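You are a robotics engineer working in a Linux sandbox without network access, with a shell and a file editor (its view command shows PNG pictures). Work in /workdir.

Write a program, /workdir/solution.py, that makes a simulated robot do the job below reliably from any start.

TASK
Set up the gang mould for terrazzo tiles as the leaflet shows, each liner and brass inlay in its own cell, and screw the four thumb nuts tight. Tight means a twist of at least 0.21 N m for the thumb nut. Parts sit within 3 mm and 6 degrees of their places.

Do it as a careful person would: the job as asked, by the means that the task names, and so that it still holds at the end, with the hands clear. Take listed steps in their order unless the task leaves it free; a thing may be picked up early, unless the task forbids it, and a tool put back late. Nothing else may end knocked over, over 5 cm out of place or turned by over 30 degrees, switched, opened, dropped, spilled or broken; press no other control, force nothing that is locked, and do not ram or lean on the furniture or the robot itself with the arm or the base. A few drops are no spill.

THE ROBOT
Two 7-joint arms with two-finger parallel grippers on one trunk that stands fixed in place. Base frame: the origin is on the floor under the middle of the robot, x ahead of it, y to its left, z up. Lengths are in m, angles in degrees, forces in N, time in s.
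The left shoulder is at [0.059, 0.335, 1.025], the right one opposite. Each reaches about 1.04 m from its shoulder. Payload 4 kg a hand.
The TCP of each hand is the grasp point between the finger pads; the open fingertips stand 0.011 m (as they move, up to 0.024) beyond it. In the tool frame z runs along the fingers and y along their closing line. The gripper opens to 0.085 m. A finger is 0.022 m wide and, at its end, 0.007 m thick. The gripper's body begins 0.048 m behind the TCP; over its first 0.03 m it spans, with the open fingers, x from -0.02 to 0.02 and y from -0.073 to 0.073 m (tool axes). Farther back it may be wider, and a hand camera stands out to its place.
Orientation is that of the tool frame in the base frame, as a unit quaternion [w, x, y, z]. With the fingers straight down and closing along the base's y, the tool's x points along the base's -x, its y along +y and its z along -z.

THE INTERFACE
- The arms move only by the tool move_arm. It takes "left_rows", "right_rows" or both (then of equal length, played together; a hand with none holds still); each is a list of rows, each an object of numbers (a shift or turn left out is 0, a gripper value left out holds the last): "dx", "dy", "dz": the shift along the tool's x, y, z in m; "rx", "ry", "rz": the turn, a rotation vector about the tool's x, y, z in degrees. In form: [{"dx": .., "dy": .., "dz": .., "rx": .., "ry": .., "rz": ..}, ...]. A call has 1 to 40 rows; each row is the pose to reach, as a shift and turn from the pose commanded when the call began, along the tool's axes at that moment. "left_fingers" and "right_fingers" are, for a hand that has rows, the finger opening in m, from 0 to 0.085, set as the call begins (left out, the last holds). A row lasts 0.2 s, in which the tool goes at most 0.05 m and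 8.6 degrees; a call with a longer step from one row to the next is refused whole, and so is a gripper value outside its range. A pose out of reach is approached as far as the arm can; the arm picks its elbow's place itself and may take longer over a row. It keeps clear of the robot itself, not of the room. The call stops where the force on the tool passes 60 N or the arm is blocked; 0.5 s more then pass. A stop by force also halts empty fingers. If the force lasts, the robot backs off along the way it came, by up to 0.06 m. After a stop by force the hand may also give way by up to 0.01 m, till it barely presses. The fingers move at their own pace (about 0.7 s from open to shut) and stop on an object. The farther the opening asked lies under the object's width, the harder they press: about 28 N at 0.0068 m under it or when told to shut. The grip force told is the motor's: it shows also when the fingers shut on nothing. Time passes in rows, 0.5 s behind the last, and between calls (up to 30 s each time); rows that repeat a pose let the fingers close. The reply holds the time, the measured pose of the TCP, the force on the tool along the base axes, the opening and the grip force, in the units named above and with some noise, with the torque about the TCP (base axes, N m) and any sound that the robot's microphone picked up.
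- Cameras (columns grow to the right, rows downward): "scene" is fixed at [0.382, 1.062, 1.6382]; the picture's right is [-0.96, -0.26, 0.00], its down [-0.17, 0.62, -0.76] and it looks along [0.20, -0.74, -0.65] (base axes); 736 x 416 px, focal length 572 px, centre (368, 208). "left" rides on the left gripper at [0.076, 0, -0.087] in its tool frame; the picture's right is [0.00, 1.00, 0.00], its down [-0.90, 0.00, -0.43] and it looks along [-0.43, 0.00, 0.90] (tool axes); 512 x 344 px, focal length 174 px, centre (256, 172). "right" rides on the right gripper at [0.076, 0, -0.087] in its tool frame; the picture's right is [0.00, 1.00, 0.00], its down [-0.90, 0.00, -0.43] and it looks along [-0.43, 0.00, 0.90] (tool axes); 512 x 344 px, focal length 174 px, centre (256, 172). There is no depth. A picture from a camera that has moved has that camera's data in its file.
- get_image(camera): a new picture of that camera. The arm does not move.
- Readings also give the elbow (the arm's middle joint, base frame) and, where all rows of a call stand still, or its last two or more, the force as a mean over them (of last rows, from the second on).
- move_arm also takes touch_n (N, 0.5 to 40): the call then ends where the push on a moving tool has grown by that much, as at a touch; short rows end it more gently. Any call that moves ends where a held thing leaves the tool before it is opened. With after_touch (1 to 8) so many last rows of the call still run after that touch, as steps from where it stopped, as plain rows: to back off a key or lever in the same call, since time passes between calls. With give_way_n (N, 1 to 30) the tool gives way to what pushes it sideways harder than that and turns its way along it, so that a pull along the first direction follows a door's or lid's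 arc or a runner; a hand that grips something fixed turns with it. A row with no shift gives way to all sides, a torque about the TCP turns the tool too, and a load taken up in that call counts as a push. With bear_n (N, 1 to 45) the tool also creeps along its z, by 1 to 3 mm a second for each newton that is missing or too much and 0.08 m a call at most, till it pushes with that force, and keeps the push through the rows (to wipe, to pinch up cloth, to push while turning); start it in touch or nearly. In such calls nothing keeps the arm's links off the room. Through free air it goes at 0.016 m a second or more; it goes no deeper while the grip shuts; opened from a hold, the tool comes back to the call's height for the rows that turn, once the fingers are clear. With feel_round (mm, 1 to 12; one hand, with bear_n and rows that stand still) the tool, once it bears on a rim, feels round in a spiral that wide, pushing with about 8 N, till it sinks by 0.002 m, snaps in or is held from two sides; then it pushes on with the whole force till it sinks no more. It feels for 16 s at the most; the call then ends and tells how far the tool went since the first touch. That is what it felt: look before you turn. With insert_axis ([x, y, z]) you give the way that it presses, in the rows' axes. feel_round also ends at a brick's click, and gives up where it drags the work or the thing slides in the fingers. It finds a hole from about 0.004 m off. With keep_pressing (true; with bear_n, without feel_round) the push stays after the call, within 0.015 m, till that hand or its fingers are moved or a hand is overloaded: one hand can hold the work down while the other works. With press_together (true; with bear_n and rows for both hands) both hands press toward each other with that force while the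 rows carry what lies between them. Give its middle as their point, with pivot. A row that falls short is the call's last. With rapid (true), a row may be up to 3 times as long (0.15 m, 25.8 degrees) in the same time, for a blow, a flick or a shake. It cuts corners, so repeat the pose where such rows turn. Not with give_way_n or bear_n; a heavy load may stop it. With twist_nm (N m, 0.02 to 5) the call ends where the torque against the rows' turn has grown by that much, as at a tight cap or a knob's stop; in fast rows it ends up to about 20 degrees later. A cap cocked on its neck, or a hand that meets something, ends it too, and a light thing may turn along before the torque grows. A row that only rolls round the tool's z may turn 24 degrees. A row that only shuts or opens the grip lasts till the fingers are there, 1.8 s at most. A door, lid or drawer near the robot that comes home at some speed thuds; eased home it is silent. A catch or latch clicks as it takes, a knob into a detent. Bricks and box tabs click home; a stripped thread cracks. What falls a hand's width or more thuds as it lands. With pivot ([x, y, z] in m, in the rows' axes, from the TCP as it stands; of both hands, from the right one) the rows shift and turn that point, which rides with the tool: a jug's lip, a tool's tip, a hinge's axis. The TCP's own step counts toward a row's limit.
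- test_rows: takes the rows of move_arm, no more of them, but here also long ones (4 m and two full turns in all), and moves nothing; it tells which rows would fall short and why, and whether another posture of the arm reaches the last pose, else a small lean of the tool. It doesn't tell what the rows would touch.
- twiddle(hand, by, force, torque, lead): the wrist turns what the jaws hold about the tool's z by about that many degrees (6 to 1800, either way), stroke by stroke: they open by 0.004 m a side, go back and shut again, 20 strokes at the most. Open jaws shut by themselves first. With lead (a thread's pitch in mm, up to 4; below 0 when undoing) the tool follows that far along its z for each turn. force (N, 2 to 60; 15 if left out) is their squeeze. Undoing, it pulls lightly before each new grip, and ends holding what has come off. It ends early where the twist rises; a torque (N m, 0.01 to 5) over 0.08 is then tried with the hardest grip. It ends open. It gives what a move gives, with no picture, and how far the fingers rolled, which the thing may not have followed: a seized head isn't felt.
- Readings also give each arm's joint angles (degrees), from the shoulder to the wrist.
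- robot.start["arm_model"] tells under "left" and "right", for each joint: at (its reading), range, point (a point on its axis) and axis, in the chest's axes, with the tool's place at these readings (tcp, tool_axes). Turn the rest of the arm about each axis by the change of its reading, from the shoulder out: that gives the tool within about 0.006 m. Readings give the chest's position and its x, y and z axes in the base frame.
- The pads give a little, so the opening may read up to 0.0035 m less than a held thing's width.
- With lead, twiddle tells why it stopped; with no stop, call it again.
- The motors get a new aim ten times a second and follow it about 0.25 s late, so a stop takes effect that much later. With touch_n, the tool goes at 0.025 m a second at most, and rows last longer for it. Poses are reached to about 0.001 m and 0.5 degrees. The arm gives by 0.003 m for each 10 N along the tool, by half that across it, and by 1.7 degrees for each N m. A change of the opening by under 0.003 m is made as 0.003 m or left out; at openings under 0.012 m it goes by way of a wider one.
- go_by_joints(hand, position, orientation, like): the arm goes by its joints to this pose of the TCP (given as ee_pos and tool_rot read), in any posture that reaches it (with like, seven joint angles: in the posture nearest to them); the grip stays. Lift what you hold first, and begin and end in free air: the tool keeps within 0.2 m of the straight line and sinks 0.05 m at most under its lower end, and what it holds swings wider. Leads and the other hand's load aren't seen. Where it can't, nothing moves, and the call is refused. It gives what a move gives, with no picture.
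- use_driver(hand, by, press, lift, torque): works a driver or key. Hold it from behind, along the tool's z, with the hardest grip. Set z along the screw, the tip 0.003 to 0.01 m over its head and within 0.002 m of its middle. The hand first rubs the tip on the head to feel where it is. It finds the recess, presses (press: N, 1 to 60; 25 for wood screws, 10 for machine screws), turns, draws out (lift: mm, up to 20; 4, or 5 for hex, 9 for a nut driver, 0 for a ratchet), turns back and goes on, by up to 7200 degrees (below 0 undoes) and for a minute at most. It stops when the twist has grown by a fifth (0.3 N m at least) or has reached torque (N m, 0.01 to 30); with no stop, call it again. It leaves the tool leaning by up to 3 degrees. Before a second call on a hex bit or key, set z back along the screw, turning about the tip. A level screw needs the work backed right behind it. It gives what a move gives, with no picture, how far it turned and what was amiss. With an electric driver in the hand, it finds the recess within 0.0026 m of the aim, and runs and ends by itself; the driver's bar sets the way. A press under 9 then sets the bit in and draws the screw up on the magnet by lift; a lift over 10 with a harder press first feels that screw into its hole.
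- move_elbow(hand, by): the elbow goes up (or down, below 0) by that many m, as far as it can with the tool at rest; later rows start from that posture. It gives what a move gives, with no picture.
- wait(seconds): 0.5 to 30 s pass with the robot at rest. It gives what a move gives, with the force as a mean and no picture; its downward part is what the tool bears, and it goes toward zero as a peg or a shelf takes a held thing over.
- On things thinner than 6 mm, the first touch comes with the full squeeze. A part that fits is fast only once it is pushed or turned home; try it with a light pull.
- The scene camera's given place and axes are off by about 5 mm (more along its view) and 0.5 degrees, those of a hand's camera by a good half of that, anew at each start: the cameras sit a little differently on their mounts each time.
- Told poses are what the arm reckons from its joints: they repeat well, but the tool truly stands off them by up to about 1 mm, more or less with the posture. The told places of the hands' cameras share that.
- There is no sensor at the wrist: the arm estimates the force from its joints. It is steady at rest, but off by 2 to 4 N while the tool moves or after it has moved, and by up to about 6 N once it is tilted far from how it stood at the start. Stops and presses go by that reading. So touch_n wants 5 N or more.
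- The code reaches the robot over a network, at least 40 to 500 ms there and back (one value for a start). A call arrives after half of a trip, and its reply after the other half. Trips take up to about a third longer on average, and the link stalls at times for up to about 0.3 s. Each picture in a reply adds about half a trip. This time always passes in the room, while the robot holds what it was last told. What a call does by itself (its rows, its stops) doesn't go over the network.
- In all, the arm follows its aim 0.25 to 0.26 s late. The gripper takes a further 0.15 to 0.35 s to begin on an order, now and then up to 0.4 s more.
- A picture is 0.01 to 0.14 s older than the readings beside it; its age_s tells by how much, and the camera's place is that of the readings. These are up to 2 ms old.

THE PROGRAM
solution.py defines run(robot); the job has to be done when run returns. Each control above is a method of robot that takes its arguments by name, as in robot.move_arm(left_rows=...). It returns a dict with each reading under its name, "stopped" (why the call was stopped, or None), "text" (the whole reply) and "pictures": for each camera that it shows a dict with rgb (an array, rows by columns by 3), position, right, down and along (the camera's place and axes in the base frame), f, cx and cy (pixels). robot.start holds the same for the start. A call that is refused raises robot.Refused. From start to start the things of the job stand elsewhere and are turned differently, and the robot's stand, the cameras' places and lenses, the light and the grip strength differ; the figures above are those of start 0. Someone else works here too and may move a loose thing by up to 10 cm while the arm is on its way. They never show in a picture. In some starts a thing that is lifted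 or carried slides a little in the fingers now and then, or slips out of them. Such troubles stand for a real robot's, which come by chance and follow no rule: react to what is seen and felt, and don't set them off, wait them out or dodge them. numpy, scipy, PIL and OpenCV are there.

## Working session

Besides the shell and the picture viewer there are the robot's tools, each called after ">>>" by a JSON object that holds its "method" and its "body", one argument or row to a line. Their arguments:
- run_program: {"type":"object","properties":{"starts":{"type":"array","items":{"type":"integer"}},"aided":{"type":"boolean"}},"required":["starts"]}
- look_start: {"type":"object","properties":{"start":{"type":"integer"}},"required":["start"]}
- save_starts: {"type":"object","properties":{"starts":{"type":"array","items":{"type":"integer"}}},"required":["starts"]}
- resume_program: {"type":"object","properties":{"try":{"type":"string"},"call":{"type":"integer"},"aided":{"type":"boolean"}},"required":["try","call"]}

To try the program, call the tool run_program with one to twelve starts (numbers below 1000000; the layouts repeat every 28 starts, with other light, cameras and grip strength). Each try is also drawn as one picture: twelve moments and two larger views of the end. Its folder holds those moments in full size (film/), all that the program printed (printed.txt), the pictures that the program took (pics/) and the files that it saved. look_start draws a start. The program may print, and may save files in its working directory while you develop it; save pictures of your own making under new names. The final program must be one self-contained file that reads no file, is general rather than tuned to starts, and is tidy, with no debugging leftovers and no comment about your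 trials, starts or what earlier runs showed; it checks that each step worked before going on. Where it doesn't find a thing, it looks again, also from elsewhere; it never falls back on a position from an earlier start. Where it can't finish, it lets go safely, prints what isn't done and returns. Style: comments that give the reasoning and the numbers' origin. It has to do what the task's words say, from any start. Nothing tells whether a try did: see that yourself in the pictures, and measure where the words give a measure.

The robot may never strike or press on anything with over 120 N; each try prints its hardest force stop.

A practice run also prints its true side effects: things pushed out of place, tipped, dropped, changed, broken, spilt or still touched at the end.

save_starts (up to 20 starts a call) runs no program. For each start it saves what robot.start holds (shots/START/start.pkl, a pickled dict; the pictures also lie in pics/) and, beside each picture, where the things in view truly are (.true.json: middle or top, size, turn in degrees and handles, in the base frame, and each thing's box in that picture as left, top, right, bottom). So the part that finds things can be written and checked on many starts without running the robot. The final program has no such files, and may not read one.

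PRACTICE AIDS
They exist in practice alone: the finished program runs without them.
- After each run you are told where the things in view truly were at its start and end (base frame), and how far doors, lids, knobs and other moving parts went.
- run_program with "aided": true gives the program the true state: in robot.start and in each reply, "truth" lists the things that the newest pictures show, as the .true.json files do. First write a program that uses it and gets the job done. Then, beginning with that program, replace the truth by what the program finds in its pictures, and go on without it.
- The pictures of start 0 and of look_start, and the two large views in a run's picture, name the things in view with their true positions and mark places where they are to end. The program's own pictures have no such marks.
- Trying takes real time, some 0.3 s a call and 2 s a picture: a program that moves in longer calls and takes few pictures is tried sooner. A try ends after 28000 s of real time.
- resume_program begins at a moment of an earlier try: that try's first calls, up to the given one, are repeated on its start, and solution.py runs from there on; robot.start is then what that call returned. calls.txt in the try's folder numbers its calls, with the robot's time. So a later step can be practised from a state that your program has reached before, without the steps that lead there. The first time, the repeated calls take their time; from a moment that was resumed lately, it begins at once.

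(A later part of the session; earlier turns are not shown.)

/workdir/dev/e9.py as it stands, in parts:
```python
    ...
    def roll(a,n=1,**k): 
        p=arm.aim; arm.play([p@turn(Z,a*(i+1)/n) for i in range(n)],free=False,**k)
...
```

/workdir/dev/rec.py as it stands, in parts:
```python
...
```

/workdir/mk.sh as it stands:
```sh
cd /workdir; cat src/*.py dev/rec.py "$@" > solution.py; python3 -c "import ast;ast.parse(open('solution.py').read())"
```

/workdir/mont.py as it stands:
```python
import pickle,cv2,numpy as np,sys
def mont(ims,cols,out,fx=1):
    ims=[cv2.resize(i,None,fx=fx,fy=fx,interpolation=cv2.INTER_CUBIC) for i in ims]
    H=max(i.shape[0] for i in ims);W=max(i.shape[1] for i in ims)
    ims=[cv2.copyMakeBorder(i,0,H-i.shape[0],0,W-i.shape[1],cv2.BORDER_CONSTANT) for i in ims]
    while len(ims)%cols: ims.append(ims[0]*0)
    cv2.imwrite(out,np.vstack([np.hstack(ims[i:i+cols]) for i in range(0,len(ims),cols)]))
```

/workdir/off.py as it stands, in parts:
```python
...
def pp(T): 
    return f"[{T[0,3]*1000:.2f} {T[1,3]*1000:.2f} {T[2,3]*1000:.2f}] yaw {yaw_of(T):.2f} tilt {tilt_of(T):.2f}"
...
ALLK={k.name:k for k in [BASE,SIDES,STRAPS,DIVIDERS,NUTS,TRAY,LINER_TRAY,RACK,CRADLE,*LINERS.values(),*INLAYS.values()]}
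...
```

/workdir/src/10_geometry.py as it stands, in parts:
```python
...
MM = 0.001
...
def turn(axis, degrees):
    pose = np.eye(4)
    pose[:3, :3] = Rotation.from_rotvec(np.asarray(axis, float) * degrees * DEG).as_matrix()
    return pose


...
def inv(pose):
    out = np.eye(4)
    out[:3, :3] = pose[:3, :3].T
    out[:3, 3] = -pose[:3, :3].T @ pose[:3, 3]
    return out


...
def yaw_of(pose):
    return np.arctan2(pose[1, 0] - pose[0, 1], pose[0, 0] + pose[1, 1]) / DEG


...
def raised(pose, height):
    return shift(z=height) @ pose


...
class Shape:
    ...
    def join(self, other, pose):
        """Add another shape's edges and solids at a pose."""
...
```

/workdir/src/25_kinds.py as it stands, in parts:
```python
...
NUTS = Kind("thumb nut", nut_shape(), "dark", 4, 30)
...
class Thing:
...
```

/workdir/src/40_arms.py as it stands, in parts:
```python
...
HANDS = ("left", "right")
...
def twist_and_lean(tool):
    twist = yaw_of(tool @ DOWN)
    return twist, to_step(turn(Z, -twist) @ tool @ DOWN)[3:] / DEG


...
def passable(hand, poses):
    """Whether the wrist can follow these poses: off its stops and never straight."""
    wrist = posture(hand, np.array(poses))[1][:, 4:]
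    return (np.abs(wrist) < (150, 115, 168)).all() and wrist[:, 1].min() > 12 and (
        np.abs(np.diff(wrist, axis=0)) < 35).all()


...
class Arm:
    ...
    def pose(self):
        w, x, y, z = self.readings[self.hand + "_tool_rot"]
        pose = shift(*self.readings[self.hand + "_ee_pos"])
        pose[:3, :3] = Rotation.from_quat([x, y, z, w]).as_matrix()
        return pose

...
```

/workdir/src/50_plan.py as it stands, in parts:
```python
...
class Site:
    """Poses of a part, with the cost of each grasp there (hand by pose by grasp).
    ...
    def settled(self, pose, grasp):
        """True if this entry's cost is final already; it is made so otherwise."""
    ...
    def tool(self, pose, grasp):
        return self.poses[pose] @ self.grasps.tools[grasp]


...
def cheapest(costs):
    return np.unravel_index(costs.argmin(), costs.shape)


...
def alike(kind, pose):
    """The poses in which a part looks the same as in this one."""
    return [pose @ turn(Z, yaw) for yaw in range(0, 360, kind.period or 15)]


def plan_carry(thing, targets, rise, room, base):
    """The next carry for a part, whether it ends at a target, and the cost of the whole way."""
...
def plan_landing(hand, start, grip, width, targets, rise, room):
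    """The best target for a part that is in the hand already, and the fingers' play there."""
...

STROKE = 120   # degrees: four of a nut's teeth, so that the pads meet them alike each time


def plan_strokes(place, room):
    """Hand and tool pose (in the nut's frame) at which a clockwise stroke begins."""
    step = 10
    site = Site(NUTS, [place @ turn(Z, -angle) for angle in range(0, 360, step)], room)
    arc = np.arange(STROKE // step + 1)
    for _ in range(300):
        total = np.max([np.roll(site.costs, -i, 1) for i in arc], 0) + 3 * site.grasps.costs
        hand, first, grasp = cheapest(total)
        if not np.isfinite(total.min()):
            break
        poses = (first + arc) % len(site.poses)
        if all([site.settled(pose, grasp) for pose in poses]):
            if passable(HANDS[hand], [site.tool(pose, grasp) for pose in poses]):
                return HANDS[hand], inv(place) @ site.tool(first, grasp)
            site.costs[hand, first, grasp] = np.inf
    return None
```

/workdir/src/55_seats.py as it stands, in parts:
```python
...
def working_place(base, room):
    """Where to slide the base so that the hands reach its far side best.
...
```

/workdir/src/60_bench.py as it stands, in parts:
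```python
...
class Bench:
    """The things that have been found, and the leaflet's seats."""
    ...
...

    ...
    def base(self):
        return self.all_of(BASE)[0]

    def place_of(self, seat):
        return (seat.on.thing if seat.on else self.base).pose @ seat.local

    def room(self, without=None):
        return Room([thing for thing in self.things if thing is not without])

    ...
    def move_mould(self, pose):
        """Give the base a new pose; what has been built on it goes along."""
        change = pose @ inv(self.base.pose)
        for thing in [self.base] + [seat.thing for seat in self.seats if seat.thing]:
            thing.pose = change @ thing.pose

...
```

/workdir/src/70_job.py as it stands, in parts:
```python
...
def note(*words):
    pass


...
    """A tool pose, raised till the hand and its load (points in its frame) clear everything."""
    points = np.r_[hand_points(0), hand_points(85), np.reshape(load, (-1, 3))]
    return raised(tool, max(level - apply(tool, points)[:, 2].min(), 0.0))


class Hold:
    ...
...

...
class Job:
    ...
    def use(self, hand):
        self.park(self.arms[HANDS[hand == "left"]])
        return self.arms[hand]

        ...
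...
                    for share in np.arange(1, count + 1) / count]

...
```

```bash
        return [kind for kind in kinds for _ in range(kind.count - len(self.all_of(kind)))]

    def loose(self, *kinds):
        return [thing for thing in self.all_of(*kinds) if all(seat.thing is not thing for seat in self.seats)]

    @property
    def parts(self):
        return [thing for thing in self.things if thing.kind.colour != "wood"]

    @property
    def base(self):
        return self.all_of(BASE)[0]

    def place_of(self, seat):
        return (seat.on.thing if seat.on else self.base).pose @ seat.local

    def room(self, without=None):
        return Room([thing for thing in self.things if thing is not without])

    def around(self, pose, *without, reach=0.1):
        """The parts that may hide one at this pose from a camera."""
        return [(thing.kind.shape, thing.pose) for thing in self.parts if thing not in without
                and np.linalg.norm(thing.middle - pose[:3, 3]) < reach + thing.kind.size[0] / 2]

    def find(self, kinds, views):
        """Look in the pictures for the parts of these kinds that are not yet known."""
        missing, finds = self.missing(kinds), []
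        if missing:
            room = self.room() if self.all_of(TRAY) else None   # of no use without the boards
            taken = [(thing.kind, thing.pose) for thing in self.parts]
            for guess in guesses(missing[0], views, BENCH, len(missing) + 4, taken):
                finds += [(*identify(kind, guess, views, self.around(guess), room), kind)
                          for kind in dict.fromkeys(missing)]
        for score, pose, kind in sorted(finds, key=lambda find: -find[0]):
            twice = (Room(self.parts).gaps(apply(pose, kind.body) + 2 * MM * Z) < 0).mean() > 0.15
            if score > FOUND and self.missing([kind]) and not twice:
                self.things.append(Thing(kind, pose))
                note("found", kind.name, score, pose)

    def find_boards(self, views):
        """Each board is looked for under what it carries at the start."""
        for board, kinds in ((RACK, [STRAPS, SIDES]), (LINER_TRAY, LINERS.values()), (TRAY, [DIVIDERS])):
            load = np.array([thing.middle for thing in self.all_of(*kinds)])
            if len(load) and self.missing([board]):
                self.things.append(Thing(board, find_board(board, load, views)))
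                self.things += [Thing(CRADLE, thing.pose) for thing in self.all_of(*kinds) if board is TRAY]

    def find_all(self, views):
        """Find all loose parts anew; returns the kinds of which some are missing."""
        kinds = list(itertools.chain(*LARGE, *SMALL))
        if any(seat.thing for seat in self.seats):
            self.refit_mould(views)
        for thing in self.loose(*kinds[any(seat.thing for seat in self.seats):]):
            self.things.remove(thing)
        for group in LARGE:
            self.find(group, views)
        self.find_boards(views)
        for group in SMALL:
            self.find(group, views)
        return self.missing(kinds)

    def confirm(self, thing, view):
        """Take a close look at a loose part; False if it is, or lies, other than was thought."""
        kind, was = thing.kind, thing.pose
        others, room = self.around(was, thing), self.room(thing)
        score, pose = follow_up(kind, was, view, others, room)
        finds = [(score, pose, kind)]
        finds += [(*identify(rival, was, [view], others, room), rival)
                  for rival in kind.rivals if self.loose(rival) or self.missing([rival])]
        note("confirm", kind.name, *[find[0] for find in finds], inv(was) @ best(finds)[1])
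        score, thing.pose, seen = best(finds)
        if score < FOUND:
            raise Trouble(f"the {kind.name} is not where it was")
        for other in self.loose(seen) if seen is not kind else ():
            other.kind = kind
        thing.kind = seen
        return seen is kind and max(apart(was, thing.pose) / np.array([4 * MM, 6])) < 1

    def move_mould(self, pose):
        """Give the base a new pose; what has been built on it goes along."""
        change = pose @ inv(self.base.pose)
        for thing in [self.base] + [seat.thing for seat in self.seats if seat.thing]:
            thing.pose = change @ thing.pose

    def refit_mould(self, views):
        """Fit the base with the sides and straps on it, which have hardly any play."""
        seats = tuple(seat for seat in self.seats if seat.thing and seat.kind in (SIDES, STRAPS))
        mould, was = mould_with(seats), self.base.pose
        others = self.around(was, self.base, *[seat.thing for seat in seats], reach=0.2)
        views = best_views(mould, was, views, 3)
        starts = [was, *sweep(mould, [was], lattice(X, Y), views, others)]
        fits = [fit_shape(mould.shape, start, views, spread(3, 3, 0.1, 0.03, 0.03, 2), others, (3, 2, 1.5))
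                for start in starts]
        support, fit = best(zip((fits[0].support * HABIT, fits[1].support), fits))
        note("mould", fits[0].support, fits[1].support, round(fit.length), inv(was) @ fit.pose)
        if support < 0.22:
            raise Trouble("the mould is not where it was")
        self.move_mould(flat(*fit.pose[:2, 3], TABLE, yaw_of(fit.pose)))

    def seated(self, seat, view, play):
        """Fit the part in a seat within the given play; gives its merit and its offset."""
        thing, others = seat.thing, self.around(seat.thing.pose, seat.thing)
        fit = fit_shape(thing.kind.shape, thing.pose, [view], play, others, (3, 2, 1.5))
        score = merit(thing.kind, fit, [view], others)
        note("seated", seat.name, score, fit.support, round(fit.length), inv(thing.pose) @ fit.pose)
        return score, inv(thing.pose) @ fit.pose
E
cat > src/70_job.py <<'E'


# ---------------------------------------------------------------------------
# The job
# ---------------------------------------------------------------------------

SAFE = TABLE + 0.074   # nothing on the bench is as high: the mould with its nuts comes to 68 mm
# Lines along the bench from which to look: distance ahead and twist of the hand. Each further
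# one looks from another side, behind what hid a part before.
SCANS = [(0.67, 90), (0.61, 0), (0.69, 170)]


def note(*words):
    pass


def check(stopped):
    if stopped:
        raise Trouble(stopped)


def aloft(tool, load=(), level=SAFE):
    """A tool pose, raised till the hand and its load (points in its frame) clear everything."""
    points = np.r_[hand_points(0), hand_points(85), np.reshape(load, (-1, 3))]
    return raised(tool, max(level - apply(tool, points)[:, 2].min(), 0.0))


class Hold:
    """A part in a hand. `grip` is the tool's pose in the part's frame."""

    def __init__(self, arm, thing, grip, width):
        self.arm, self.thing, self.grip, self.width = arm, thing, grip, width
        self.origin = thing.pose
        self.sure = tilt_of(thing.pose) < 1   # taken off a known level, and not pushed about since

    @property
    def load(self):
        return apply(inv(self.grip), self.thing.kind.corners)

    @property
    def lost(self):
        return self.arm.opening < self.width - 4 * MM   # the pads give by 3.5 mm at most

    def refit(self, view):
        """See how the part sits now: it can slide along the pads and turn about their closing line."""
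        kind, pose = self.thing.kind, view.tool @ inv(self.grip)
        pads = apply(self.grip, Z * (tip_ahead(self.width) - 5 * MM))
        axes = flat(*pads, np.arctan2(self.grip[1, 1], self.grip[0, 1]) / DEG - 90)
        loose = spread(2, 0.3, 1.5, 0.3, 2, 0.4)
        turned = [pose @ axes @ turn(Y, angle) @ inv(axes) for angle in range(-18, 19, 3)]
        offsets = lattice(view.tool[:3, 0], view.tool[:3, 2], (12, 12))
        starts = [(pose, spread(2, 0.3, 0.15, 0.3, 0.15, 0.4))] * bool(self.sure) + [(pose, loose)]
        starts += [(start, loose) for start in sweep(kind, turned, offsets, [view], ())[:2]]
        fits = [fit_shape(kind.shape, start, [view], play, (), (4, 3, 2, 1.5), axes) for start, play in starts]
        scores = [merit(kind, fit, [view], ()) for fit in fits]
        scores[0] *= HABIT
        score, fit = best(zip(scores, fits))
        note("held", *scores, inv(pose @ axes) @ fit.pose @ axes)
        if score < FOUND / 2:
            raise Trouble(f"the {kind.name} is not seen in the fingers")
        self.sure &= fit is fits[0]
        self.thing.pose, self.grip = fit.pose, inv(fit.pose) @ view.tool


class Job:
    def __init__(self, robot):
        self.robot, self.readings = robot, dict(robot.start)
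        self.arms = {hand: Arm(robot, hand, self.readings) for hand in HANDS}
        self.bench, self.hold, self.tight = Bench(), None, []

    # -- Getting about ------------------------------------------------------

    def travel(self, arm, goal, fingers=None):
        """Up, across and down to the goal; the way down ends at a touch."""
        load = self.hold.load if self.hold and self.hold.arm is arm else ()
        start, end = (within_reach(arm.hand, aloft(tool, load)) for tool in (arm.aim, goal))
        across = [aloft(pose, load, SAFE - 0.003) for pose in path(arm.hand, start, end)]
        if apart(arm.aim, start)[0] > 3 * MM:
            check(arm.play(path(arm.hand, arm.aim, start, 0.02)))
        # The elbow drifts sideways over many moves, and the wrist's joints with it.
        askew = np.abs(arm.joints - posture(arm.hand, arm.aim)[1]).max() > 25
        if not len(load) and (askew or not passable(arm.hand, [start] + across)):
            check(arm.move(raised(start, 0.05)))
            arm.swing(raised(end, 0.05))
            across = path(arm.hand, arm.aim, end)
        check(arm.play(across + [end], fingers))
        if apart(end, goal)[0] > MM:
            check(arm.move(goal, pace=0.005, touch_n=12))

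    def park(self, arm):
        """Out of the other arm's way and clear of the bench."""
        place = tool_pose((0.5, 0.52 * SIGN[arm.hand], 0.95), 150 * SIGN[arm.hand])
        if apart(arm.aim, place)[0] > 0.02:
            self.travel(arm, place)

    def use(self, hand):
        self.park(self.arms[HANDS[hand == "left"]])
        return self.arms[hand]

    # -- Looking ------------------------------------------------------------

    def scan(self, hand, ahead, twist):
        """One hand looks along its half of the bench, in pictures that overlap by half."""
        arm, views = self.use(hand), []
        for y in np.arange(0.6, -0.01, -0.12):
            tool = tool_pose((ahead, y * SIGN[hand], 0.873), twist * SIGN[hand])
            self.travel(arm, within_reach(hand, tool), OPEN)
            views.append(arm.look())
        if arm.lens.wood is None:
            arm.lens.learn_wood(views[1:])
            fit_mount(views)
        return views

    def survey(self):
        views = []
        for ahead, twist in SCANS:
            views += [view for hand in HANDS for view in self.scan(hand, ahead, twist)]
            missing = self.bench.find_all(views)
            if not missing:
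                return
            note("missing", *[kind.name for kind in missing])
        if BASE in missing:
            raise Trouble("the base is not to be found")

    # -- The base -----------------------------------------------------------

    def slide_base(self):
        """Both hands take the two near studs and slide the base to where they reach all of it."""
        base = self.bench.base
        goal = working_place(base.pose, self.bench.room(base))
        note("slide", base.pose, goal)
        if max(apart(base.pose, goal) / np.array([4 * MM, 2])) < 1:
            return
        studs = np.array([(x, y, STUD_TOP - 16) for x, y in STUDS]) * MM
        near = studs[np.argsort(apply(base.pose, studs)[:, 0])[:2]]
        near = near[np.argsort(-apply(base.pose, near)[:, 1])]
        grips = {}
        for hand, stud in zip(HANDS, near):
            # Cameras and wrists outward, so that the hands have room side by side.
            twist = 90 * SIGN[hand] + wrap(yaw_of(base.pose) - 90, 180)
            options = [inv(base.pose) @ tool_pose(apply(base.pose, stud), twist, lean * Y)
                       @ shift(z=-tip_ahead(0.0)) for lean in range(0, -26, -5)]
            able = np.isfinite(strain(hand, base.pose @ options, 0.04) + strain(hand, goal @ options, 0.04))
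            grips[hand] = options[able.argmax() if able.any() else -1]
        for hand in HANDS[::-1]:   # the right hand is in the middle already
            arm = self.arms[hand]
            self.travel(arm, aloft(base.pose @ grips[hand]), 0.03)
            self.bench.refit_mould([arm.look()])
            check(arm.move(base.pose @ grips[hand], pace=0.005, touch_n=10))
        self.together(grips, [base.pose], 0.0)
        if min(arm.opening for arm in self.arms.values()) < 3 * MM:
            raise Trouble("a hand has missed its stud")
        step = to_step(inv(base.pose) @ goal)
        count = int(apart(base.pose, goal)[0] / 0.003 + apart(base.pose, goal)[1]) + 1
        self.together(grips, [base.pose @ from_step(step * min(i / count, 1)) for i in range(1, count + 3)])
        self.bench.move_mould(goal)
        self.together(grips, [goal], 0.03)
        for arm in self.arms.values():
            check(arm.move(within_reach(arm.hand, aloft(arm.aim)), pace=0.02))
        self.bench.refit_mould([self.arms["left"].look()])

    def together(self, grips, poses, fingers=None):
        """Move both hands with the base through its poses."""
        options = {hand + "_rows": arm.rows([pose @ grips[hand] for pose in poses])
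                   for hand, arm in self.arms.items()}
        if fingers is not None:
            options.update({hand + "_fingers": fingers for hand in HANDS})
        stopped = self.arms["left"].note(self.robot.move_arm(**options))
        for hand, arm in self.arms.items():
            arm.resync(None if stopped else poses[-1] @ grips[hand])
        check(stopped)

    # -- Picking and placing ------------------------------------------------

    def take(self, thing, carry, insist):
        """Grip a part as planned; False if a close look at it calls for a new plan first."""
        arm, kind = self.use(carry.hand), thing.kind

        def above():
            tool, way = thing.pose @ carry.grip, way_in(thing.pose)
            return within_reach(arm.hand, shift(*way / way[2] * (aloft(tool)[2, 3] - tool[2, 3])) @ tool)

        self.travel(arm, above(), OPEN)
        was = thing.pose
        if not self.bench.confirm(thing, arm.look()):
            if not insist or thing.kind is not kind:
                return False
            thing.pose = min(alike(kind, thing.pose), key=lambda pose: apart(was, pose)[1])
        tool = thing.pose @ carry.grip
        check(arm.move(above(), fingers=carry.width + 2 * carry.take_play))
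        check(arm.move(shift(*way_in(thing.pose) * 0.025) @ tool, tool, pace=0.005, touch_n=10))
        # Closing centres the part between the pads and squares it to them.
        miss = to_step(inv(tool) @ arm.pose) * (1, 0, 1, 0, 1, 0)
        arm.play([arm.aim], 0.0, free=False)
        state(arm, "gripped %.1f" % (carry.width * 1000))
        if not -0.004 < arm.opening - carry.width < 0.002:
            raise Trouble("the fingers did not close on the " + kind.name)
        self.hold = Hold(arm, thing, carry.grip @ from_step(miss), carry.width)
        check(arm.move(shift(*way_in(thing.pose) * 0.012) @ arm.aim, pace=0.004))
        return True

    def line_up(self, targets, height):
        """Bring the held part above the best of the targets, and see how it sits in the fingers.

        Returns the target, the fingers' play there and the last picture.
        """
        hold, arm = self.hold, self.hold.arm
        for _ in range(3):
            landing = plan_landing(arm.hand, aloft(arm.aim, hold.load), hold.grip, hold.width,
                                   targets, height, self.bench.room(hold.thing))
            if not landing:
                raise Trouble(f"the {hold.thing.kind.name} can't be set in as it is held")
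            goal = raised(landing[0], height) @ hold.grip
            if apart(arm.aim, goal)[0] > 0.02:
                self.travel(arm, goal)
            else:
                check(arm.move(raised(goal, 0.005), goal, pace=0.005, touch_n=12))
            view = arm.look()
            if hold.lost:
                raise Trouble(f"the {hold.thing.kind.name} has slipped out")
            hold.refit(view)
            if max(apart(goal, raised(landing[0], height) @ hold.grip) / np.array([3 * MM, 2])) < 1:
                break
        return (*landing, view)

    def release(self, play):
        arm, width, self.hold = self.hold.arm, self.hold.width, None
        arm.play([arm.aim], width + 2 * min(play, 0.004), free=False)
        check(arm.move(within_reach(arm.hand, aloft(arm.aim)), pace=0.015))

    def set_down(self, spots):
        hold, arm = self.hold, self.hold.arm
        spot, play, _ = self.line_up(spots, 0.025)
        tool = spot @ hold.grip
        check(arm.move(raised(tool, 0.025), raised(tool, 0.006), pace=0.004, touch_n=8))
        arm.move(raised(tool, -0.003), pace=0.001, touch_n=6)
        state(arm, "set down %.1f" % ((arm.pose[2, 3] - tool[2, 3]) * 1000))
        hold.thing.pose = spot
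        self.release(play)

    def fetch(self, seat):
        """Take the best-placed part for a seat, by way of a free spot where one grip won't do."""
        bench = self.bench
        for turn_number in range(8):
            targets = alike(seat.kind, raised(bench.place_of(seat), seat.rest))
            plans = [(*plan_carry(thing, targets, seat.entry + 0.005, bench.room(thing), bench.base.pose), thing)
                     for thing in bench.loose(seat.kind)]
            carry, direct, cost, thing = min(plans, key=lambda plan: plan[2], default=[None] * 4)
            if not carry:
                break
            note("plan", seat.name, carry.hand, direct, cost, twist_and_lean(carry.grip)[1][1], carry.width * 1000, carry.take_play * 1000, carry.leave_play * 1000)
            if self.take(thing, carry, turn_number % 3 == 2):
                if direct:
                    return
                self.set_down([carry.target])
        raise Trouble("no way was found to bring the " + seat.name)

    def insert(self, seat, tool):
        """Lower the held part into its seat; True if it went all the way."""
        arm = self.hold.arm

        def depth():
            return arm.pose[2, 3] - tool[2, 3]

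        home = seat.rest + min(3 * MM, seat.entry / 3)
        if arm.move(raised(tool, seat.entry + 0.006), raised(tool, seat.entry + 0.003), pace=0.003, touch_n=8):
            return False
        arm.move(raised(tool, seat.entry - 0.005), pace=0.001, touch_n=6)
        state(arm, "entry %.1f" % (depth() * 1000))
        if depth() > max(seat.entry - 0.003, home):   # on the rim: feel for the hole
            arm.play([arm.aim] * 3, bear_n=8, feel_round=3, insert_axis=(-arm.aim[2, :3]).tolist())
            state(arm, "felt %.1f %s" % (depth() * 1000, (arm.pose[:2, 3] - tool[:2, 3]).round(4) * 1000))
            tool = shift(*(arm.pose[:2, 3] - tool[:2, 3])) @ tool
        for push in (7, 14):   # a part that binds on the way gets a firmer push
            if depth() > (home if push > 7 else seat.rest) and not self.hold.lost:
                arm.move(raised(tool, -0.003), pace=0.002, touch_n=push)
                state(arm, "bottom %.1f" % (depth() * 1000))
        return depth() < home and not self.hold.lost

    def fill(self, seat):
        bench, height = self.bench, max(seat.entry + 0.008, 0.022)
        self.fetch(seat)
        hold, arm = self.hold, self.hold.arm
        for _ in range(4):
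            place = raised(bench.place_of(seat), seat.rest)
            target, play, view = self.line_up(alike(seat.kind, place), height - seat.rest)
            turned = inv(place) @ target
            bench.refit_mould([view])
            if seat.on:   # a liner has a little play, mostly in turning about its pin
                offset = bench.seated(seat.on, view, spread(0.5, 0.2, 0.1, 0.03, 0.03, 0.5))[1]
                seat.on.thing.pose = levelled(seat.on.thing.pose @ offset)
            tool = bench.place_of(seat) @ turned @ hold.grip
            if self.insert(seat, tool):
                break
            check(arm.move(raised(arm.aim, tool[2, 3] + height - arm.aim[2, 3]), pace=0.004))
            hold.sure = False
        else:
            raise Trouble(f"the {seat.name} does not go in")
        seat.thing = hold.thing
        seat.thing.pose = raised(bench.place_of(seat) @ turned, seat.rest * (seat.kind is NUTS))
        self.release(play)
        view = arm.look()
        bench.refit_mould([view])
        score, offset = bench.seated(seat, view, spread(1, 1, 1, 1, 1, 2))

    # -- The nuts -----------------------------------------------------------

    def tighten(self, seat):
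        """Run a nut down stroke by stroke, each a turn of the whole hand about the stud."""
        bench, width = self.bench, 30 * MM
        plan = plan_strokes(bench.place_of(seat), bench.room(seat.thing))
        if not plan:
            raise Trouble(f"no hand can turn {seat.name}")
        arm, grip = self.use(plan[0]), plan[1]
        note("strokes", arm.hand, *twist_and_lean(grip)[1], twist_and_lean(bench.place_of(seat) @ grip)[0])
        self.travel(arm, within_reach(arm.hand, aloft(bench.place_of(seat) @ grip)), width + 0.012)
        bench.refit_mould([arm.look()])
        place, stops = bench.place_of(seat), 0

        def arc(first, last, sink=0.0):
            count = int(abs(last - first) / 7.5) + 1
            return [raised(place @ turn(Z, -first - share * (last - first)) @ grip, sink * (0.5 - share))
                    for share in np.arange(1, count + 1) / count]

        def centre():
            """The arm yields to the nut along the closing line, which tells where the stud is."""
            closing = arm.aim[:3, 1]
            return shift(*closing * (closing @ (arm.pose[:3, 3] - arm.aim[:3, 3])))

        check(arm.move(aloft(place @ grip), raised(place @ grip, 0.5 * MM), pace=0.004, touch_n=10))
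        total = 0
        for number in range(40):
            arm.play([arm.aim], 0.0, free=False)
            if not -0.004 < arm.opening - width < 0.002:
                raise Trouble(f"the fingers did not close on {seat.name}")
            c1 = centre(); w1 = arm.opening
            place = c1 @ place
            stopped = arm.play(arc(0, STROKE, MM), free=False, twist_nm=0.35)
            angle = -wrap(yaw_of(inv(place) @ arm.aim @ inv(grip)))
            c2 = centre()
            place = c2 @ place
            total += angle
            state(arm, "stroke %d %.0f c %.1f %.1f w %.1f" % (number, total, (c1[:3, 3] @ (place @ grip)[:3, 1]) * 1000, (c2[:3, 3] @ arm.aim[:3, 1]) * 1000, w1 * 1000))
            stops = stops + 1 if stopped else 0
            arm.play([arm.aim], width + 0.012, free=False)
            if stops >= 3:
                break
            check(arm.play(arc(angle, 0, -MM)))
        check(arm.move(within_reach(arm.hand, aloft(arm.aim)), pace=0.015))
        view = arm.look()
        bench.refit_mould([view])
        seat.thing.pose = bench.place_of(seat) @ turn(Z, -angle)
        bench.seated(seat, view, spread(0.3, 0.3, 3, 0.3, 0.3, 10))
        if stops < 3:
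            raise Trouble(f"{seat.name} does not get tight")
        self.tight.append(seat)

    # -- The whole ----------------------------------------------------------

    def free_hands(self):
        """Set aside what is held, and lift both hands clear."""
        if self.hold and not self.hold.lost:
            hold, bench = self.hold, self.bench
            hold.sure = False
            try:
                check(hold.arm.move(within_reach(hold.arm.hand, aloft(hold.arm.aim, hold.load)), pace=0.01))
                self.set_down(free_spots(hold.thing.kind, bench.room(hold.thing), bench.base.pose) + [hold.origin])
            except Trouble as trouble:
                print("While setting a part aside:", trouble)
        if self.hold and not self.hold.lost:   # back where it came from, by feel
            tool = self.hold.origin @ self.hold.grip
            self.travel(self.hold.arm, within_reach(self.hold.arm.hand, aloft(tool, self.hold.load)))
            self.hold.arm.move(raised(tool, -0.01), pace=0.003, touch_n=7)
        self.hold = None
        for arm in self.arms.values():
            if apart(arm.aim, aloft(arm.aim))[0] > 3 * MM:
                arm.play([arm.aim], arm.opening + 0.008, free=False)
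                arm.move(within_reach(arm.hand, aloft(arm.aim)), pace=0.01)

    def persist(self, action, *arguments):
        """Do a step; after any trouble, look at the whole bench again and begin the step anew."""
        for attempt in range(6):
            try:
                if attempt:
                    self.free_hands()
                    self.survey()
                return action(*arguments)
            except Trouble as trouble:
                last = trouble
                print(f"{self.readings['time_s']:.0f} s:", trouble)
        raise last

    def begin(self):
        for hand, arm in self.arms.items():
            arm.swing(tool_pose((0.55, 0.55 * SIGN[hand], 0.95), 90 * SIGN[hand]))
        self.survey()

    def work(self):
        if not self.bench.things:
            self.persist(self.begin)
            self.persist(self.slide_base)
            dump(self, "base")
        for i, seat in enumerate(self.bench.seats):
            if not seat.thing:
                self.persist(self.fill, seat)
                dump(self, i)
            if seat.kind is NUTS and seat not in self.tight:
                self.persist(self.tighten, seat)
                dump(self, f"t{i}")

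    def finish(self):
        self.free_hands()
        for arm in self.arms.values():
            self.park(arm)
E
cat > dev/full.py <<'E'
def run(robot):
    job=devjob(robot)
    try: job.work()
    except Trouble as e: print('GIVE UP',e)
    except Exception:
        import traceback; traceback.print_exc(file=sys.stdout)
    job.finish()
    summary(job)
E
python3 - <<'E'
p='/workdir/dev/rec.py'; s=open(p).read()
s=s.replace("import pickle, time, os\n","import pickle, time, os, sys, builtins\nEVENTS=[]\ndef print(*a):\n    t=' '.join(map(str,a)); EVENTS.append(t); log('!!',t)\ndef log(*a):\n    with open('trace.txt','a') as f: builtins.print(*a,file=f)\ndef summary(job):\n    builtins.print('seats',sum(bool(s.thing) for s in job.bench.seats),'tight',len(job.tight),'calls',job.robot.n,'cpu',round(time.process_time()))\n    for e in EVENTS[-12:]: builtins.print(e[:150])\n")
s=s.replace("e=to_step(a.pose@inv(a.aim)); print(","e=to_step(a.pose@inv(a.aim)); log(").replace("    print(' ',*[(pp","    log(' ',*[(pp").replace("print('== checkpoint'","log('== checkpoint'")
s=s.replace("TRAY,LINER_TRAY,RACK,","TRAY,LINER_TRAY,RACK,CRADLE,")
s=s.replace(",n=job.robot.n)\n",",n=job.robot.n,tight=[b.seats.index(s) for s in job.tight])\n").replace("job.robot.n=d['n']","job.robot.n=d['n']; job.tight=[b.seats[i] for i in d.get('tight',[])]")
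s=s.replace("    return View(picture, self.lens, self.opening)\nArm","    log('  [look',self.hand[0],self.robot.n,']')\n    return View(picture, self.lens, self.opening)\nArm")
open(p,'w').write(s)
p='/workdir/off.py'; s=open(p).read()
s=s.replace("TRAY,LINER_TRAY,RACK,","TRAY,LINER_TRAY,RACK,CRADLE,")
open(p,'w').write(s)
s=open('/workdir/t25.py').read()
s=s.replace("    for kinds in GROUPS:\n        b.find(kinds,V)\n        if DIVIDERS in kinds: b.find_boards(V)\n","    b.find_all(V); GROUPS=LARGE+SMALL\n").replace("    print([(t.kind.name,pp(t.pose)[:22]) for t in b.things if t.kind.colour!='wood' and not b.room(t).bears(t.kind,t.pose)])\n","")
s=s.replace("    print(s,len(b.things)","    pickle.dump([(t.kind.name,t.pose) for t in b.things],open(f'found_{s}.pkl','wb'))\n    print(s,len(b.things)")
open('/workdir/t25.py','w').write(s)
E
bash mk.sh dev/full.py; (python3 t25.py 0 1 2 3 7 8 > o1.txt &  python3 t25.py 11 13 14 19 22 24 > o2.txt; wait); grep -v '^ ' o1.txt o2.txt
```

```text
o1.txt:0 29 [] [] 24 
o1.txt:1 29 [] [] 26 
o1.txt:2 29 [] [('square inlay', 1.5, 30, 25)] 25 
o1.txt:3 29 [] [] 25 
o1.txt:7 29 [] [] 25 
o1.txt:8 29 [] [] 25 
o2.txt:11 29 [] [] 26 
o2.txt:13 29 [] [('clamp strap', 3.8, 0, 0), ('slotted side', 3.3, 0, 0)] 25 
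o2.txt:14 29 [] [] 24 
o2.txt:19 29 [] [] 24 
o2.txt:22 29 [] [] 26 
o2.txt:24 29 [] [('round inlay', 3.6, 25, 22)] 26 
```

```bash
cd /workdir; cat > t36.py <<'E'
from off import *
import time
for s in map(int,sys.argv[1:]):
    b=Bench(); b.things=[Thing(ALLK[n],p) for n,p in pickle.load(open(f'found_{s}.pkl','rb'))]; t0=time.time()
    g=working_place(b.base.pose,b.room(b.base)); out=[pp(g)[:22]+' %.0f'%yaw_of(g)]; b.move_mould(g)
    for seat in b.seats:
        txt=seat.name[:3]
        for leg in range(4):
            targets=alike(seat.kind,raised(b.place_of(seat),seat.rest))
            plans=[(*plan_carry(t,targets,seat.entry+.005,b.room(t),b.base.pose),t) for t in b.loose(seat.kind)]
            c,direct,cost,t=min(plans,key=lambda p:p[2])
            if not c: txt+=' NONE!!!'; t.pose=b.place_of(seat); seat.thing=t; break
            txt+=f" {c.hand[0]}{twist_and_lean(c.grip)[1][1]:.0f}/{cost:.0f}"
            if direct:
                h=max(seat.entry+.008,.022)
                if not plan_landing(c.hand,aloft(t.pose@c.grip),c.grip,c.width,targets,h-seat.rest,b.room(t)): txt+=' NOLAND!!!'
            t.pose=c.target
            if direct: seat.thing=t; t.pose=raised(t.pose,-seat.rest); break
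        if seat.kind is NUTS:
            p=plan_strokes(b.place_of(seat),b.room(t)); txt+=f" S{p[0][0]}{twist_and_lean(p[1])[1][1]:.0f}" if p else ' NOSTROKE!!!'
        out.append(txt)
    print(s,' | '.join(out),round(time.time()-t0),flush=True)
E
(python3 t36.py 0 1 2 3 7 8 > o1.txt 2>&1 &  python3 t36.py 11 13 14 19 22 24 > o2.txt 2>&1; wait); cat o1.txt o2.txt
```

```text
0 [739.07 55.65 740.00]  -81 | slo l-5/5 l25/2 | slo l-0/0 | gre l10/1 | red l-0/1 | blu l5/1 | yel r10/2 | rou r20/1 | squ l5/1 | hex r10/1 | div l10/1 | div l20/1 | div r15/1 | div r15/1 | div r10/4 r10/1 | str l-0/6 l25/3 | str l5/1 | thu r15/1 Sl-0 | thu r5/1 Sr5 | thu l20/2 Sl10 | thu r20/1 NOSTROKE!!! 53
1 [735.62 -18.76 740.00] -97 | slo r35/3 | slo l10/1 | gre r5/1 | red l5/1 | blu l10/2 | yel r-0/1 | rou r15/1 | squ r10/1 | hex r-0/0 | div l20/2 | div r20/1 | div r10/1 | div r5/1 | div r5/1 | str l-0/7 r30/4 | str l5/1 | thu r10/1 Sl-0 | thu r5/1 Sr-0 | thu r25/2 NOSTROKE!!! | thu r25/3 Sr15 32
2 [710.73 16.17 740.00]  -85 | slo l-5/4 l25/2 | slo l-0/0 | gre r5/1 | red l-0/1 | blu l-0/1 | yel r-0/1 | rou r15/1 | squ l-0/1 | hex r-0/1 | div r20/1 | div r15/1 | div r10/1 | div r5/1 | div r10/1 | str l20/2 | str l5/1 | thu r10/1 Sl-0 | thu r-0/1 Sr-0 | thu r20/2 Sl10 | thu r10/1 Sr20 25
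3 [727.05 -86.84 740.00] -95 | slo r25/2 | slo l15/1 | gre r-0/1 | red l10/1 | blu r5/1 | yel r-0/1 | rou r10/1 | squ r5/1 | hex l25/2 | div r15/1 | div r10/1 | div r5/1 | div r-0/1 | div r5/1 | str l-0/6 r20/3 | str l15/2 | thu r5/1 Sl5 | thu r-0/1 Sr-0 | thu r20/1 NOSTROKE!!! | thu r20/2 Sr5 26
7 [723.17 160.71 740.00] -89 | slo l15/2 | slo l-0/0 | gre l-0/1 | red l-0/1 | blu l-0/1 | yel l-0/2 | rou l-0/0 | squ l10/1 | hex r15/1 | div l-0/1 | div l5/1 | div l15/1 | div r20/2 | div r25/2 | str l15/2 | str l5/1 | thu l5/1 Sl-0 | thu r10/1 Sl-0 | thu l35/4 Sl5 | thu r25/2 Sl20 6
8 [720.93 -80.52 740.00] 89 | slo l15/1 | slo r35/3 | gre r5/1 | red r-5/2 | blu r-0/1 | yel l10/2 | rou r-0/0 | squ r5/1 | hex r35/3 | div r-0/1 | div r-0/1 | div r5/1 | div r10/1 | div r20/2 | str l10/1 | str l-0/6 r20/3 | thu r5/1 Sr10 | thu r15/1 Sr35 | thu r-0/1 Sr-0 | thu r5/1 Sl-0 17
11 [729.18 36.28 740.00]  -84 | slo l-0/5 l25/2 | slo l-0/0 | gre r10/1 | red l-0/1 | blu l5/1 | yel r5/1 | rou r15/1 | squ r15/1 | hex r25/2 | div l10/1 | div l20/1 | div r15/1 | div r10/1 | div r10/1 | str l25/3 | str l5/1 | thu r10/1 Sl-0 | thu r-0/1 Sr-0 | thu r25/2 Sl10 | thu r15/1 Sr30 28
13 [738.64 -40.24 740.00] -96 | slo l20/6 r30/3 | slo l10/1 | gre r5/1 | red l10/1 | blu r10/2 | yel r-0/1 | rou r15/1 | squ r10/1 | hex l20/2 | div l20/2 | div r15/1 | div r10/1 | div r5/1 | div r10/1 | str l-0/7 r30/4 | str l10/1 | thu r10/1 Sl5 | thu r-0/1 Sr-0 | thu r25/2 Sl35 | thu r10/1 Sr15 45
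14 [745.77 63.65 740.00]  -79 | slo l25/3 | slo l-0/0 | gre l10/1 | red l-0/1 | blu l5/1 | yel r10/2 | rou r20/1 | squ l5/1 | hex r10/1 | div l10/1 | div l20/1 | div r20/1 | div r15/1 | div r10/4 r15/1 | str l-0/6 l25/4 | str l5/1 | thu r15/1 Sl-0 | thu r5/1 Sr5 | thu l30/3 Sl10 | thu r20/2 NOSTROKE!!! 34
19 [733.64 -90.62 740.00] -96 | slo r25/2 | slo r25/2 | gre r-0/1 | red l10/1 | blu r-5/2 | yel r-0/1 | rou r20/2 | squ r5/1 | hex l30/2 | div r15/1 | div r10/1 | div r5/1 | div r-0/1 | div r5/1 | str l-0/6 r20/3 | str l15/2 | thu r5/1 Sl5 | thu r5/1 Sr-0 | thu r20/1 NOSTROKE!!! | thu r25/3 Sr10 31
22 [729.39 71.94 740.00]  -86 | slo l-0/5 l25/2 | slo l-0/0 | gre l5/1 | red l-0/1 | blu l5/2 | yel r5/2 | rou r20/1 | squ l10/1 | hex r10/1 | div l10/1 | div l20/1 | div r15/1 | div r10/1 | div r15/2 | str l-0/6 l25/4 | str l5/1 | thu r15/1 Sl-0 | thu r5/1 Sr5 | thu l30/2 Sl10 | thu r20/2 NOSTROKE!!! 37
24 [732.52 148.04 740.00] -87 | slo l20/2 | slo l-0/0 | gre l-0/2 | red l-0/1 | blu l-0/1 | yel l5/1 | rou r40/3 | squ l20/1 | hex l5/1 | div l-0/1 | div l5/1 | div l15/1 | div r20/2 | div l30/2 | str l20/2 | str l5/1 | thu l20/1 Sl-0 | thu r10/1 Sl-0 | thu l30/3 Sl5 | thu r25/2 Sl25 9
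```

```bash
cd /workdir; python3 - <<'E'
p='src/50_plan.py'; s=open(p).read()
a=s.index("STROKE = 120")
s=s[:a]+'''def plan_strokes(place, room):
    """How to turn a nut: hand, tool pose (in the nut's frame) as a stroke begins, and its angle.

    A stroke takes in whole teeth. The far nuts need a lean toward the shoulder, which turns
    away with the stroke, so their strokes are shorter.
    """
    step, strokes = 10, (120, 90, 60, 30)
    site = Site(NUTS, [place @ turn(Z, -angle) for angle in range(0, 360, step)], room)
    for _ in range(300):
        worst = np.maximum.accumulate([np.roll(site.costs, -i, 1) for i in range(strokes[0] // step + 1)])
        total = np.array([worst[angle // step] + 300 / angle for angle in strokes]) + 3 * site.grasps.costs
        stroke, hand, first, grasp = cheapest(total)
        if not np.isfinite(total.min()):
            break
        poses = (first + np.arange(strokes[stroke] // step + 1)) % len(site.poses)
        if all([site.settled(pose, grasp) for pose in poses]):
            if passable(HANDS[hand], [site.tool(pose, grasp) for pose in poses]):
                return HANDS[hand], inv(place) @ site.tool(first, grasp), strokes[stroke]
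            site.costs[hand, first, grasp] = np.inf
    return None
'''
open(p,'w').write(s)
p='src/70_job.py'; s=open(p).read()
s=s.replace("arm, grip = self.use(plan[0]), plan[1]","arm, grip, stroke = self.use(plan[0]), *plan[1:]").replace("arc(0, STROKE, MM)","arc(0, stroke, MM)").replace("for number in range(40):","for number in range(3000 // stroke + 6):").replace('note("strokes", arm.hand,','note("strokes", arm.hand, stroke,')
open(p,'w').write(s)
s=open('t36.py').read().replace('''[1][1]:.0f}" if p''','''[1][1]:.0f}x{p[2]}" if p''')
open('t36.py','w').write(s)
E
bash mk.sh dev/full.py; (python3 t36.py 0 8 > o1.txt 2>&1 &  python3 t36.py 1 14 > o2.txt 2>&1; wait); cat o1.txt o2.txt | sed 's/.*str [^|]*| thu/thu/'
```

```text
thu r15/1 Sl-0x120 | thu r5/1 Sr5x120 | thu l20/2 Sl10x120 | thu r20/1 Sr20x60 48
thu r5/1 Sr10x120 | thu r15/1 Sl20x90 | thu r-0/1 Sr-0x120 | thu r5/1 Sl-0x120 16
thu r10/1 Sl-0x120 | thu r5/1 Sr-0x120 | thu r25/2 Sl20x90 | thu r25/3 Sr15x120 32
thu r15/1 Sl-0x120 | thu r5/1 Sr5x120 | thu l30/3 Sl10x120 | thu r20/2 Sr25x60 33
```

>>> {"method": "run_program", "body": {
  "starts": [0,7]
}}

```text
start 0: the program crashed; ended at 188 s after 83 calls; force stops 0; side effects: none; picture: runs/020_start0/film.png
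truly, at the start (base frame, m): gang mould base middle [0.754, 0.025, 0.767], turned -89.0 degrees; slotted side middle [0.689, 0.262, 0.771], turned 2.0 degrees; clamp strap middle [0.684, 0.434, 0.761], turned 2.0 degrees; slotted side middle [0.688, 0.319, 0.771], turned 2.0 degrees; clamp strap middle [0.686, 0.377, 0.761], turned 2.0 degrees; divider middle [0.585, -0.195, 0.77], turned -90.0 degrees; divider middle [0.635, -0.195, 0.77], turned -90.0 degrees; divider middle [0.685, -0.195, 0.77], turned -90.0 degrees; divider middle [0.735, -0.195, 0.77], turned -90.0 degrees; divider middle [0.785, -0.195, 0.77], turned -90.0 degrees; round inlay middle [0.765, -0.284, 0.758], turned -90.0 degrees; red liner middle [0.531, -0.081, 0.755], turned 14.0 degrees; square inlay middle [0.536, -0.179, 0.755], turned -13.0 degrees; blue liner middle [0.574, 0.166, 0.756], turned -86.0 degrees; green liner middle [0.61, -0.07, 0.755], turned -14.0 degrees; hexagon inlay middle [0.814, -0.287, 0.758], turned -91.0 degrees
truly, at the end (base frame, m): gang mould base middle [0.754, 0.025, 0.767], turned -89.0 degrees; slotted side middle [0.689, 0.262, 0.771], turned 2.0 degrees; clamp strap middle [0.684, 0.434, 0.761], turned 2.0 degrees; slotted side middle [0.688, 0.319, 0.771], turned 2.0 degrees; clamp strap middle [0.686, 0.377, 0.761], turned 2.0 degrees; divider middle [0.585, -0.195, 0.77], turned -90.0 degrees; divider middle [0.635, -0.195, 0.77], turned -90.0 degrees; divider middle [0.685, -0.195, 0.77], turned -90.0 degrees; divider middle [0.735, -0.195, 0.77], turned -90.0 degrees; divider middle [0.785, -0.195, 0.77], turned -90.0 degrees; round inlay middle [0.765, -0.284, 0.758], turned -90.0 degrees; red liner middle [0.531, -0.081, 0.755], turned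 14.0 degrees; square inlay middle [0.536, -0.179, 0.755], turned -13.0 degrees; blue liner middle [0.574, 0.166, 0.756], turned -86.0 degrees; green liner middle [0.61, -0.07, 0.755], turned -14.0 degrees; yellow liner middle [0.59, 0.084, 0.756], turned -90.0 degrees
Traceback (most recent call last):
  File "solution.py", line 2038, in run
    job.finish()
    ~~~~~~~~~~^^
  File "solution.py", line 1973, in finish
    self.park(arm)
    ~~~~~~~~~^^^^^
  File "solution.py", line 1653, in park
    self.travel(arm, place)
    ~~~~~~~~~~~^^^^^^^^^^^^
  File "solution.py", line 1645, in travel
    check(arm.play(across + [end], fingers))
    ~~~~~^^^^^^^^^^^^^^^^^^^^^^^^^^^^^^^^^^^
  File "solution.py", line 1578, in check
    raise Trouble(stopped)
<run_path>.Trouble: the arm fell short

start 7: the program ran to its end; ended at 92 s after 42 calls; force stops 0; side effects: none; picture: runs/020_start7/film.png
truly, at the start (base frame, m): gang mould base middle [0.754, 0.145, 0.767], turned -89.0 degrees; slotted side middle [0.761, 0.595, 0.754], turned 176.0 degrees; clamp strap middle [0.678, 0.542, 0.761], turned -2.0 degrees; slotted side middle [0.674, 0.427, 0.771], turned -2.0 degrees; clamp strap middle [0.676, 0.485, 0.761], turned -2.0 degrees; divider middle [0.585, -0.095, 0.77], turned -90.0 degrees; divider middle [0.635, -0.095, 0.77], turned -90.0 degrees; divider middle [0.685, -0.095, 0.77], turned -90.0 degrees; divider middle [0.735, -0.095, 0.77], turned -90.0 degrees; divider middle [0.785, -0.095, 0.77], turned -90.0 degrees; round inlay middle [0.537, -0.151, 0.756], turned -118.0 degrees; red liner middle [0.525, 0.104, 0.753], turned 175.0 degrees; square inlay middle [0.586, -0.214, 0.758], turned 26.0 degrees; blue liner middle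 [0.571, 0.273, 0.756], turned -132.0 degrees; green liner middle [0.559, 0.014, 0.755], turned 177.0 degrees; hexagon inlay middle [0.685, -0.184, 0.758], turned -90.0 degrees
truly, at the end (base frame, m): gang mould base middle [0.754, 0.145, 0.767], turned -89.0 degrees; slotted side middle [0.761, 0.595, 0.754], turned 176.0 degrees; clamp strap middle [0.678, 0.542, 0.761], turned -2.0 degrees; slotted side middle [0.674, 0.427, 0.771], turned -2.0 degrees; clamp strap middle [0.676, 0.485, 0.761], turned -2.0 degrees; divider middle [0.585, -0.095, 0.77], turned -90.0 degrees; divider middle [0.635, -0.095, 0.77], turned -90.0 degrees; divider middle [0.685, -0.095, 0.77], turned -90.0 degrees; divider middle [0.735, -0.095, 0.77], turned -90.0 degrees; divider middle [0.785, -0.095, 0.77], turned -90.0 degrees; round inlay middle [0.537, -0.151, 0.756], turned -118.0 degrees; red liner middle [0.525, 0.104, 0.753], turned 175.0 degrees; square inlay middle [0.586, -0.214, 0.758], turned 26.0 degrees; blue liner middle [0.571, 0.273, 0.756], turned -132.0 degrees; hexagon inlay middle [0.685, -0.184, 0.758], turned -90.0 degrees; yellow liner middle [0.535, 0.185, 0.755], turned -80.0 degrees
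Traceback (most recent call last):
  File "solution.py", line 2034, in run
    try: job.work()
         ~~~~~~~~^^
  File "solution.py", line 1960, in work
    self.persist(self.slide_base)
    ~~~~~~~~~~~~^^^^^^^^^^^^^^^^^
  File "solution.py", line 1946, in persist
    return action(*arguments)
  File "solution.py", line 1709, in slide_base
    self.together(grips, [base.pose], 0.0)
    ~~~~~~~~~~~~~^^^^^^^^^^^^^^^^^^^^^^^^^
  File "solution.py", line 1727, in together
    stopped = self.arms["left"].note(self.robot.move_arm(**options))
                                     ~~~~~~~~~~~~~~~~~~~^^^^^^^^^^^
  File "solution.py", line 1992, in g
    try: s.last=f(**kw)
                ~^^^^^^
Refused: row 1 steps farther than a row can; nothing moved
seats 0 tight 0 calls 42 cpu 26
REFUSED move_arm row 1 steps farther than a row can; nothing moved
```

```bash
cd /workdir; grep -v 'found\|look' runs/020_start0/trace.txt | head -30; grep -v 'found\|look' runs/020_start7/trace.txt; tail -52 runs/020_start0/calls.txt | head -24| cut -c1-200; tail -12 runs/020_start7/calls.txt | cut -c1-200
```

```text
  slide [752.9 26.0 740.0] yaw -88.9 tilt 0.0 [738.9 58.0 740.0] yaw -80.9 tilt 0.0
  mould 0.68 0.68 852 [-0.22 -0.08  0.04 -0.    0.    0.04]
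  mould 0.48 0.48 891 [ 2.51  0.25  0.26  0.01  0.02 -0.13]
!! 84 s: stopped in row 6 (left hand): the force on the tool changed by as much as was asked (hand on the other arm); the commanded pose now lies on the row's line, as far along as the tool got
!! 92 s: the arm fell short
!! 100 s: the arm fell short
!! 104 s: the arm fell short
  slide [753.2 26.1 740.0] yaw -89.0 tilt 0.0 [739.2 58.1 740.0] yaw -81.0 tilt 0.0
  mould 0.67 0.67 860 [-0.27 -0.11  0.06 -0.    0.    0.12]
  mould 0.41 0.45 892 [ 2.26  0.55 -0.2  -0.02 -0.01  0.05]
!! 172 s: stopped in row 6 (left hand): the force on the tool changed by as much as was asked (hand on the other arm); the commanded pose now lies on the row's line, as far along as the tool got
!! 180 s: the arm fell short
!! GIVE UP the arm fell short
  slide [753.4 144.5 740.0] yaw -89.1 tilt 0.0 [721.4 160.5 740.0] yaw -89.1 tilt 0.0
  mould 0.45 0.46 764 [-1.52  0.07 -0.09 -0.01  0.02 -0.33]
  mould 0.5 0.5 870 [ 1.42 -0.19  0.26  0.01  0.    0.39]
!! REFUSED move_arm row 1 steps farther than a row can; nothing moved
32 80.7 s move_arm
33 81.1 s get_image
34 83.6 s move_arm
35 85.9 s move_arm
36 87.3 s move_arm
37 88.9 s move_arm
38 90.8 s move_arm
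39 91.9 s move_arm
40 93.4 s move_arm
41 95.4 s move_arm
42 96.6 s move_arm
43 100.4 s move_arm
44 104.3 s move_arm
45 105.5 s move_arm
46 106.0 s get_image
47 108.3 s move_arm
48 108.8 s get_image
49 110.8 s move_arm
50 111.3 s get_image
51 113.4 s move_arm
52 113.9 s get_image
53 116.0 s move_arm
54 116.4 s get_image
55 118.6 s move_arm
30 67.8 s move_arm
31 67.9 s get_image
32 73.6 s move_arm
33 76.5 s move_arm
34 76.7 s get_image
35 79.1 s move_arm
36 80.4 s move_arm
37 82.1 s move_arm
38 83.3 s move_arm
39 85.0 s move_arm
40 88.0 s move_arm
41 92.2 s move_arm
```

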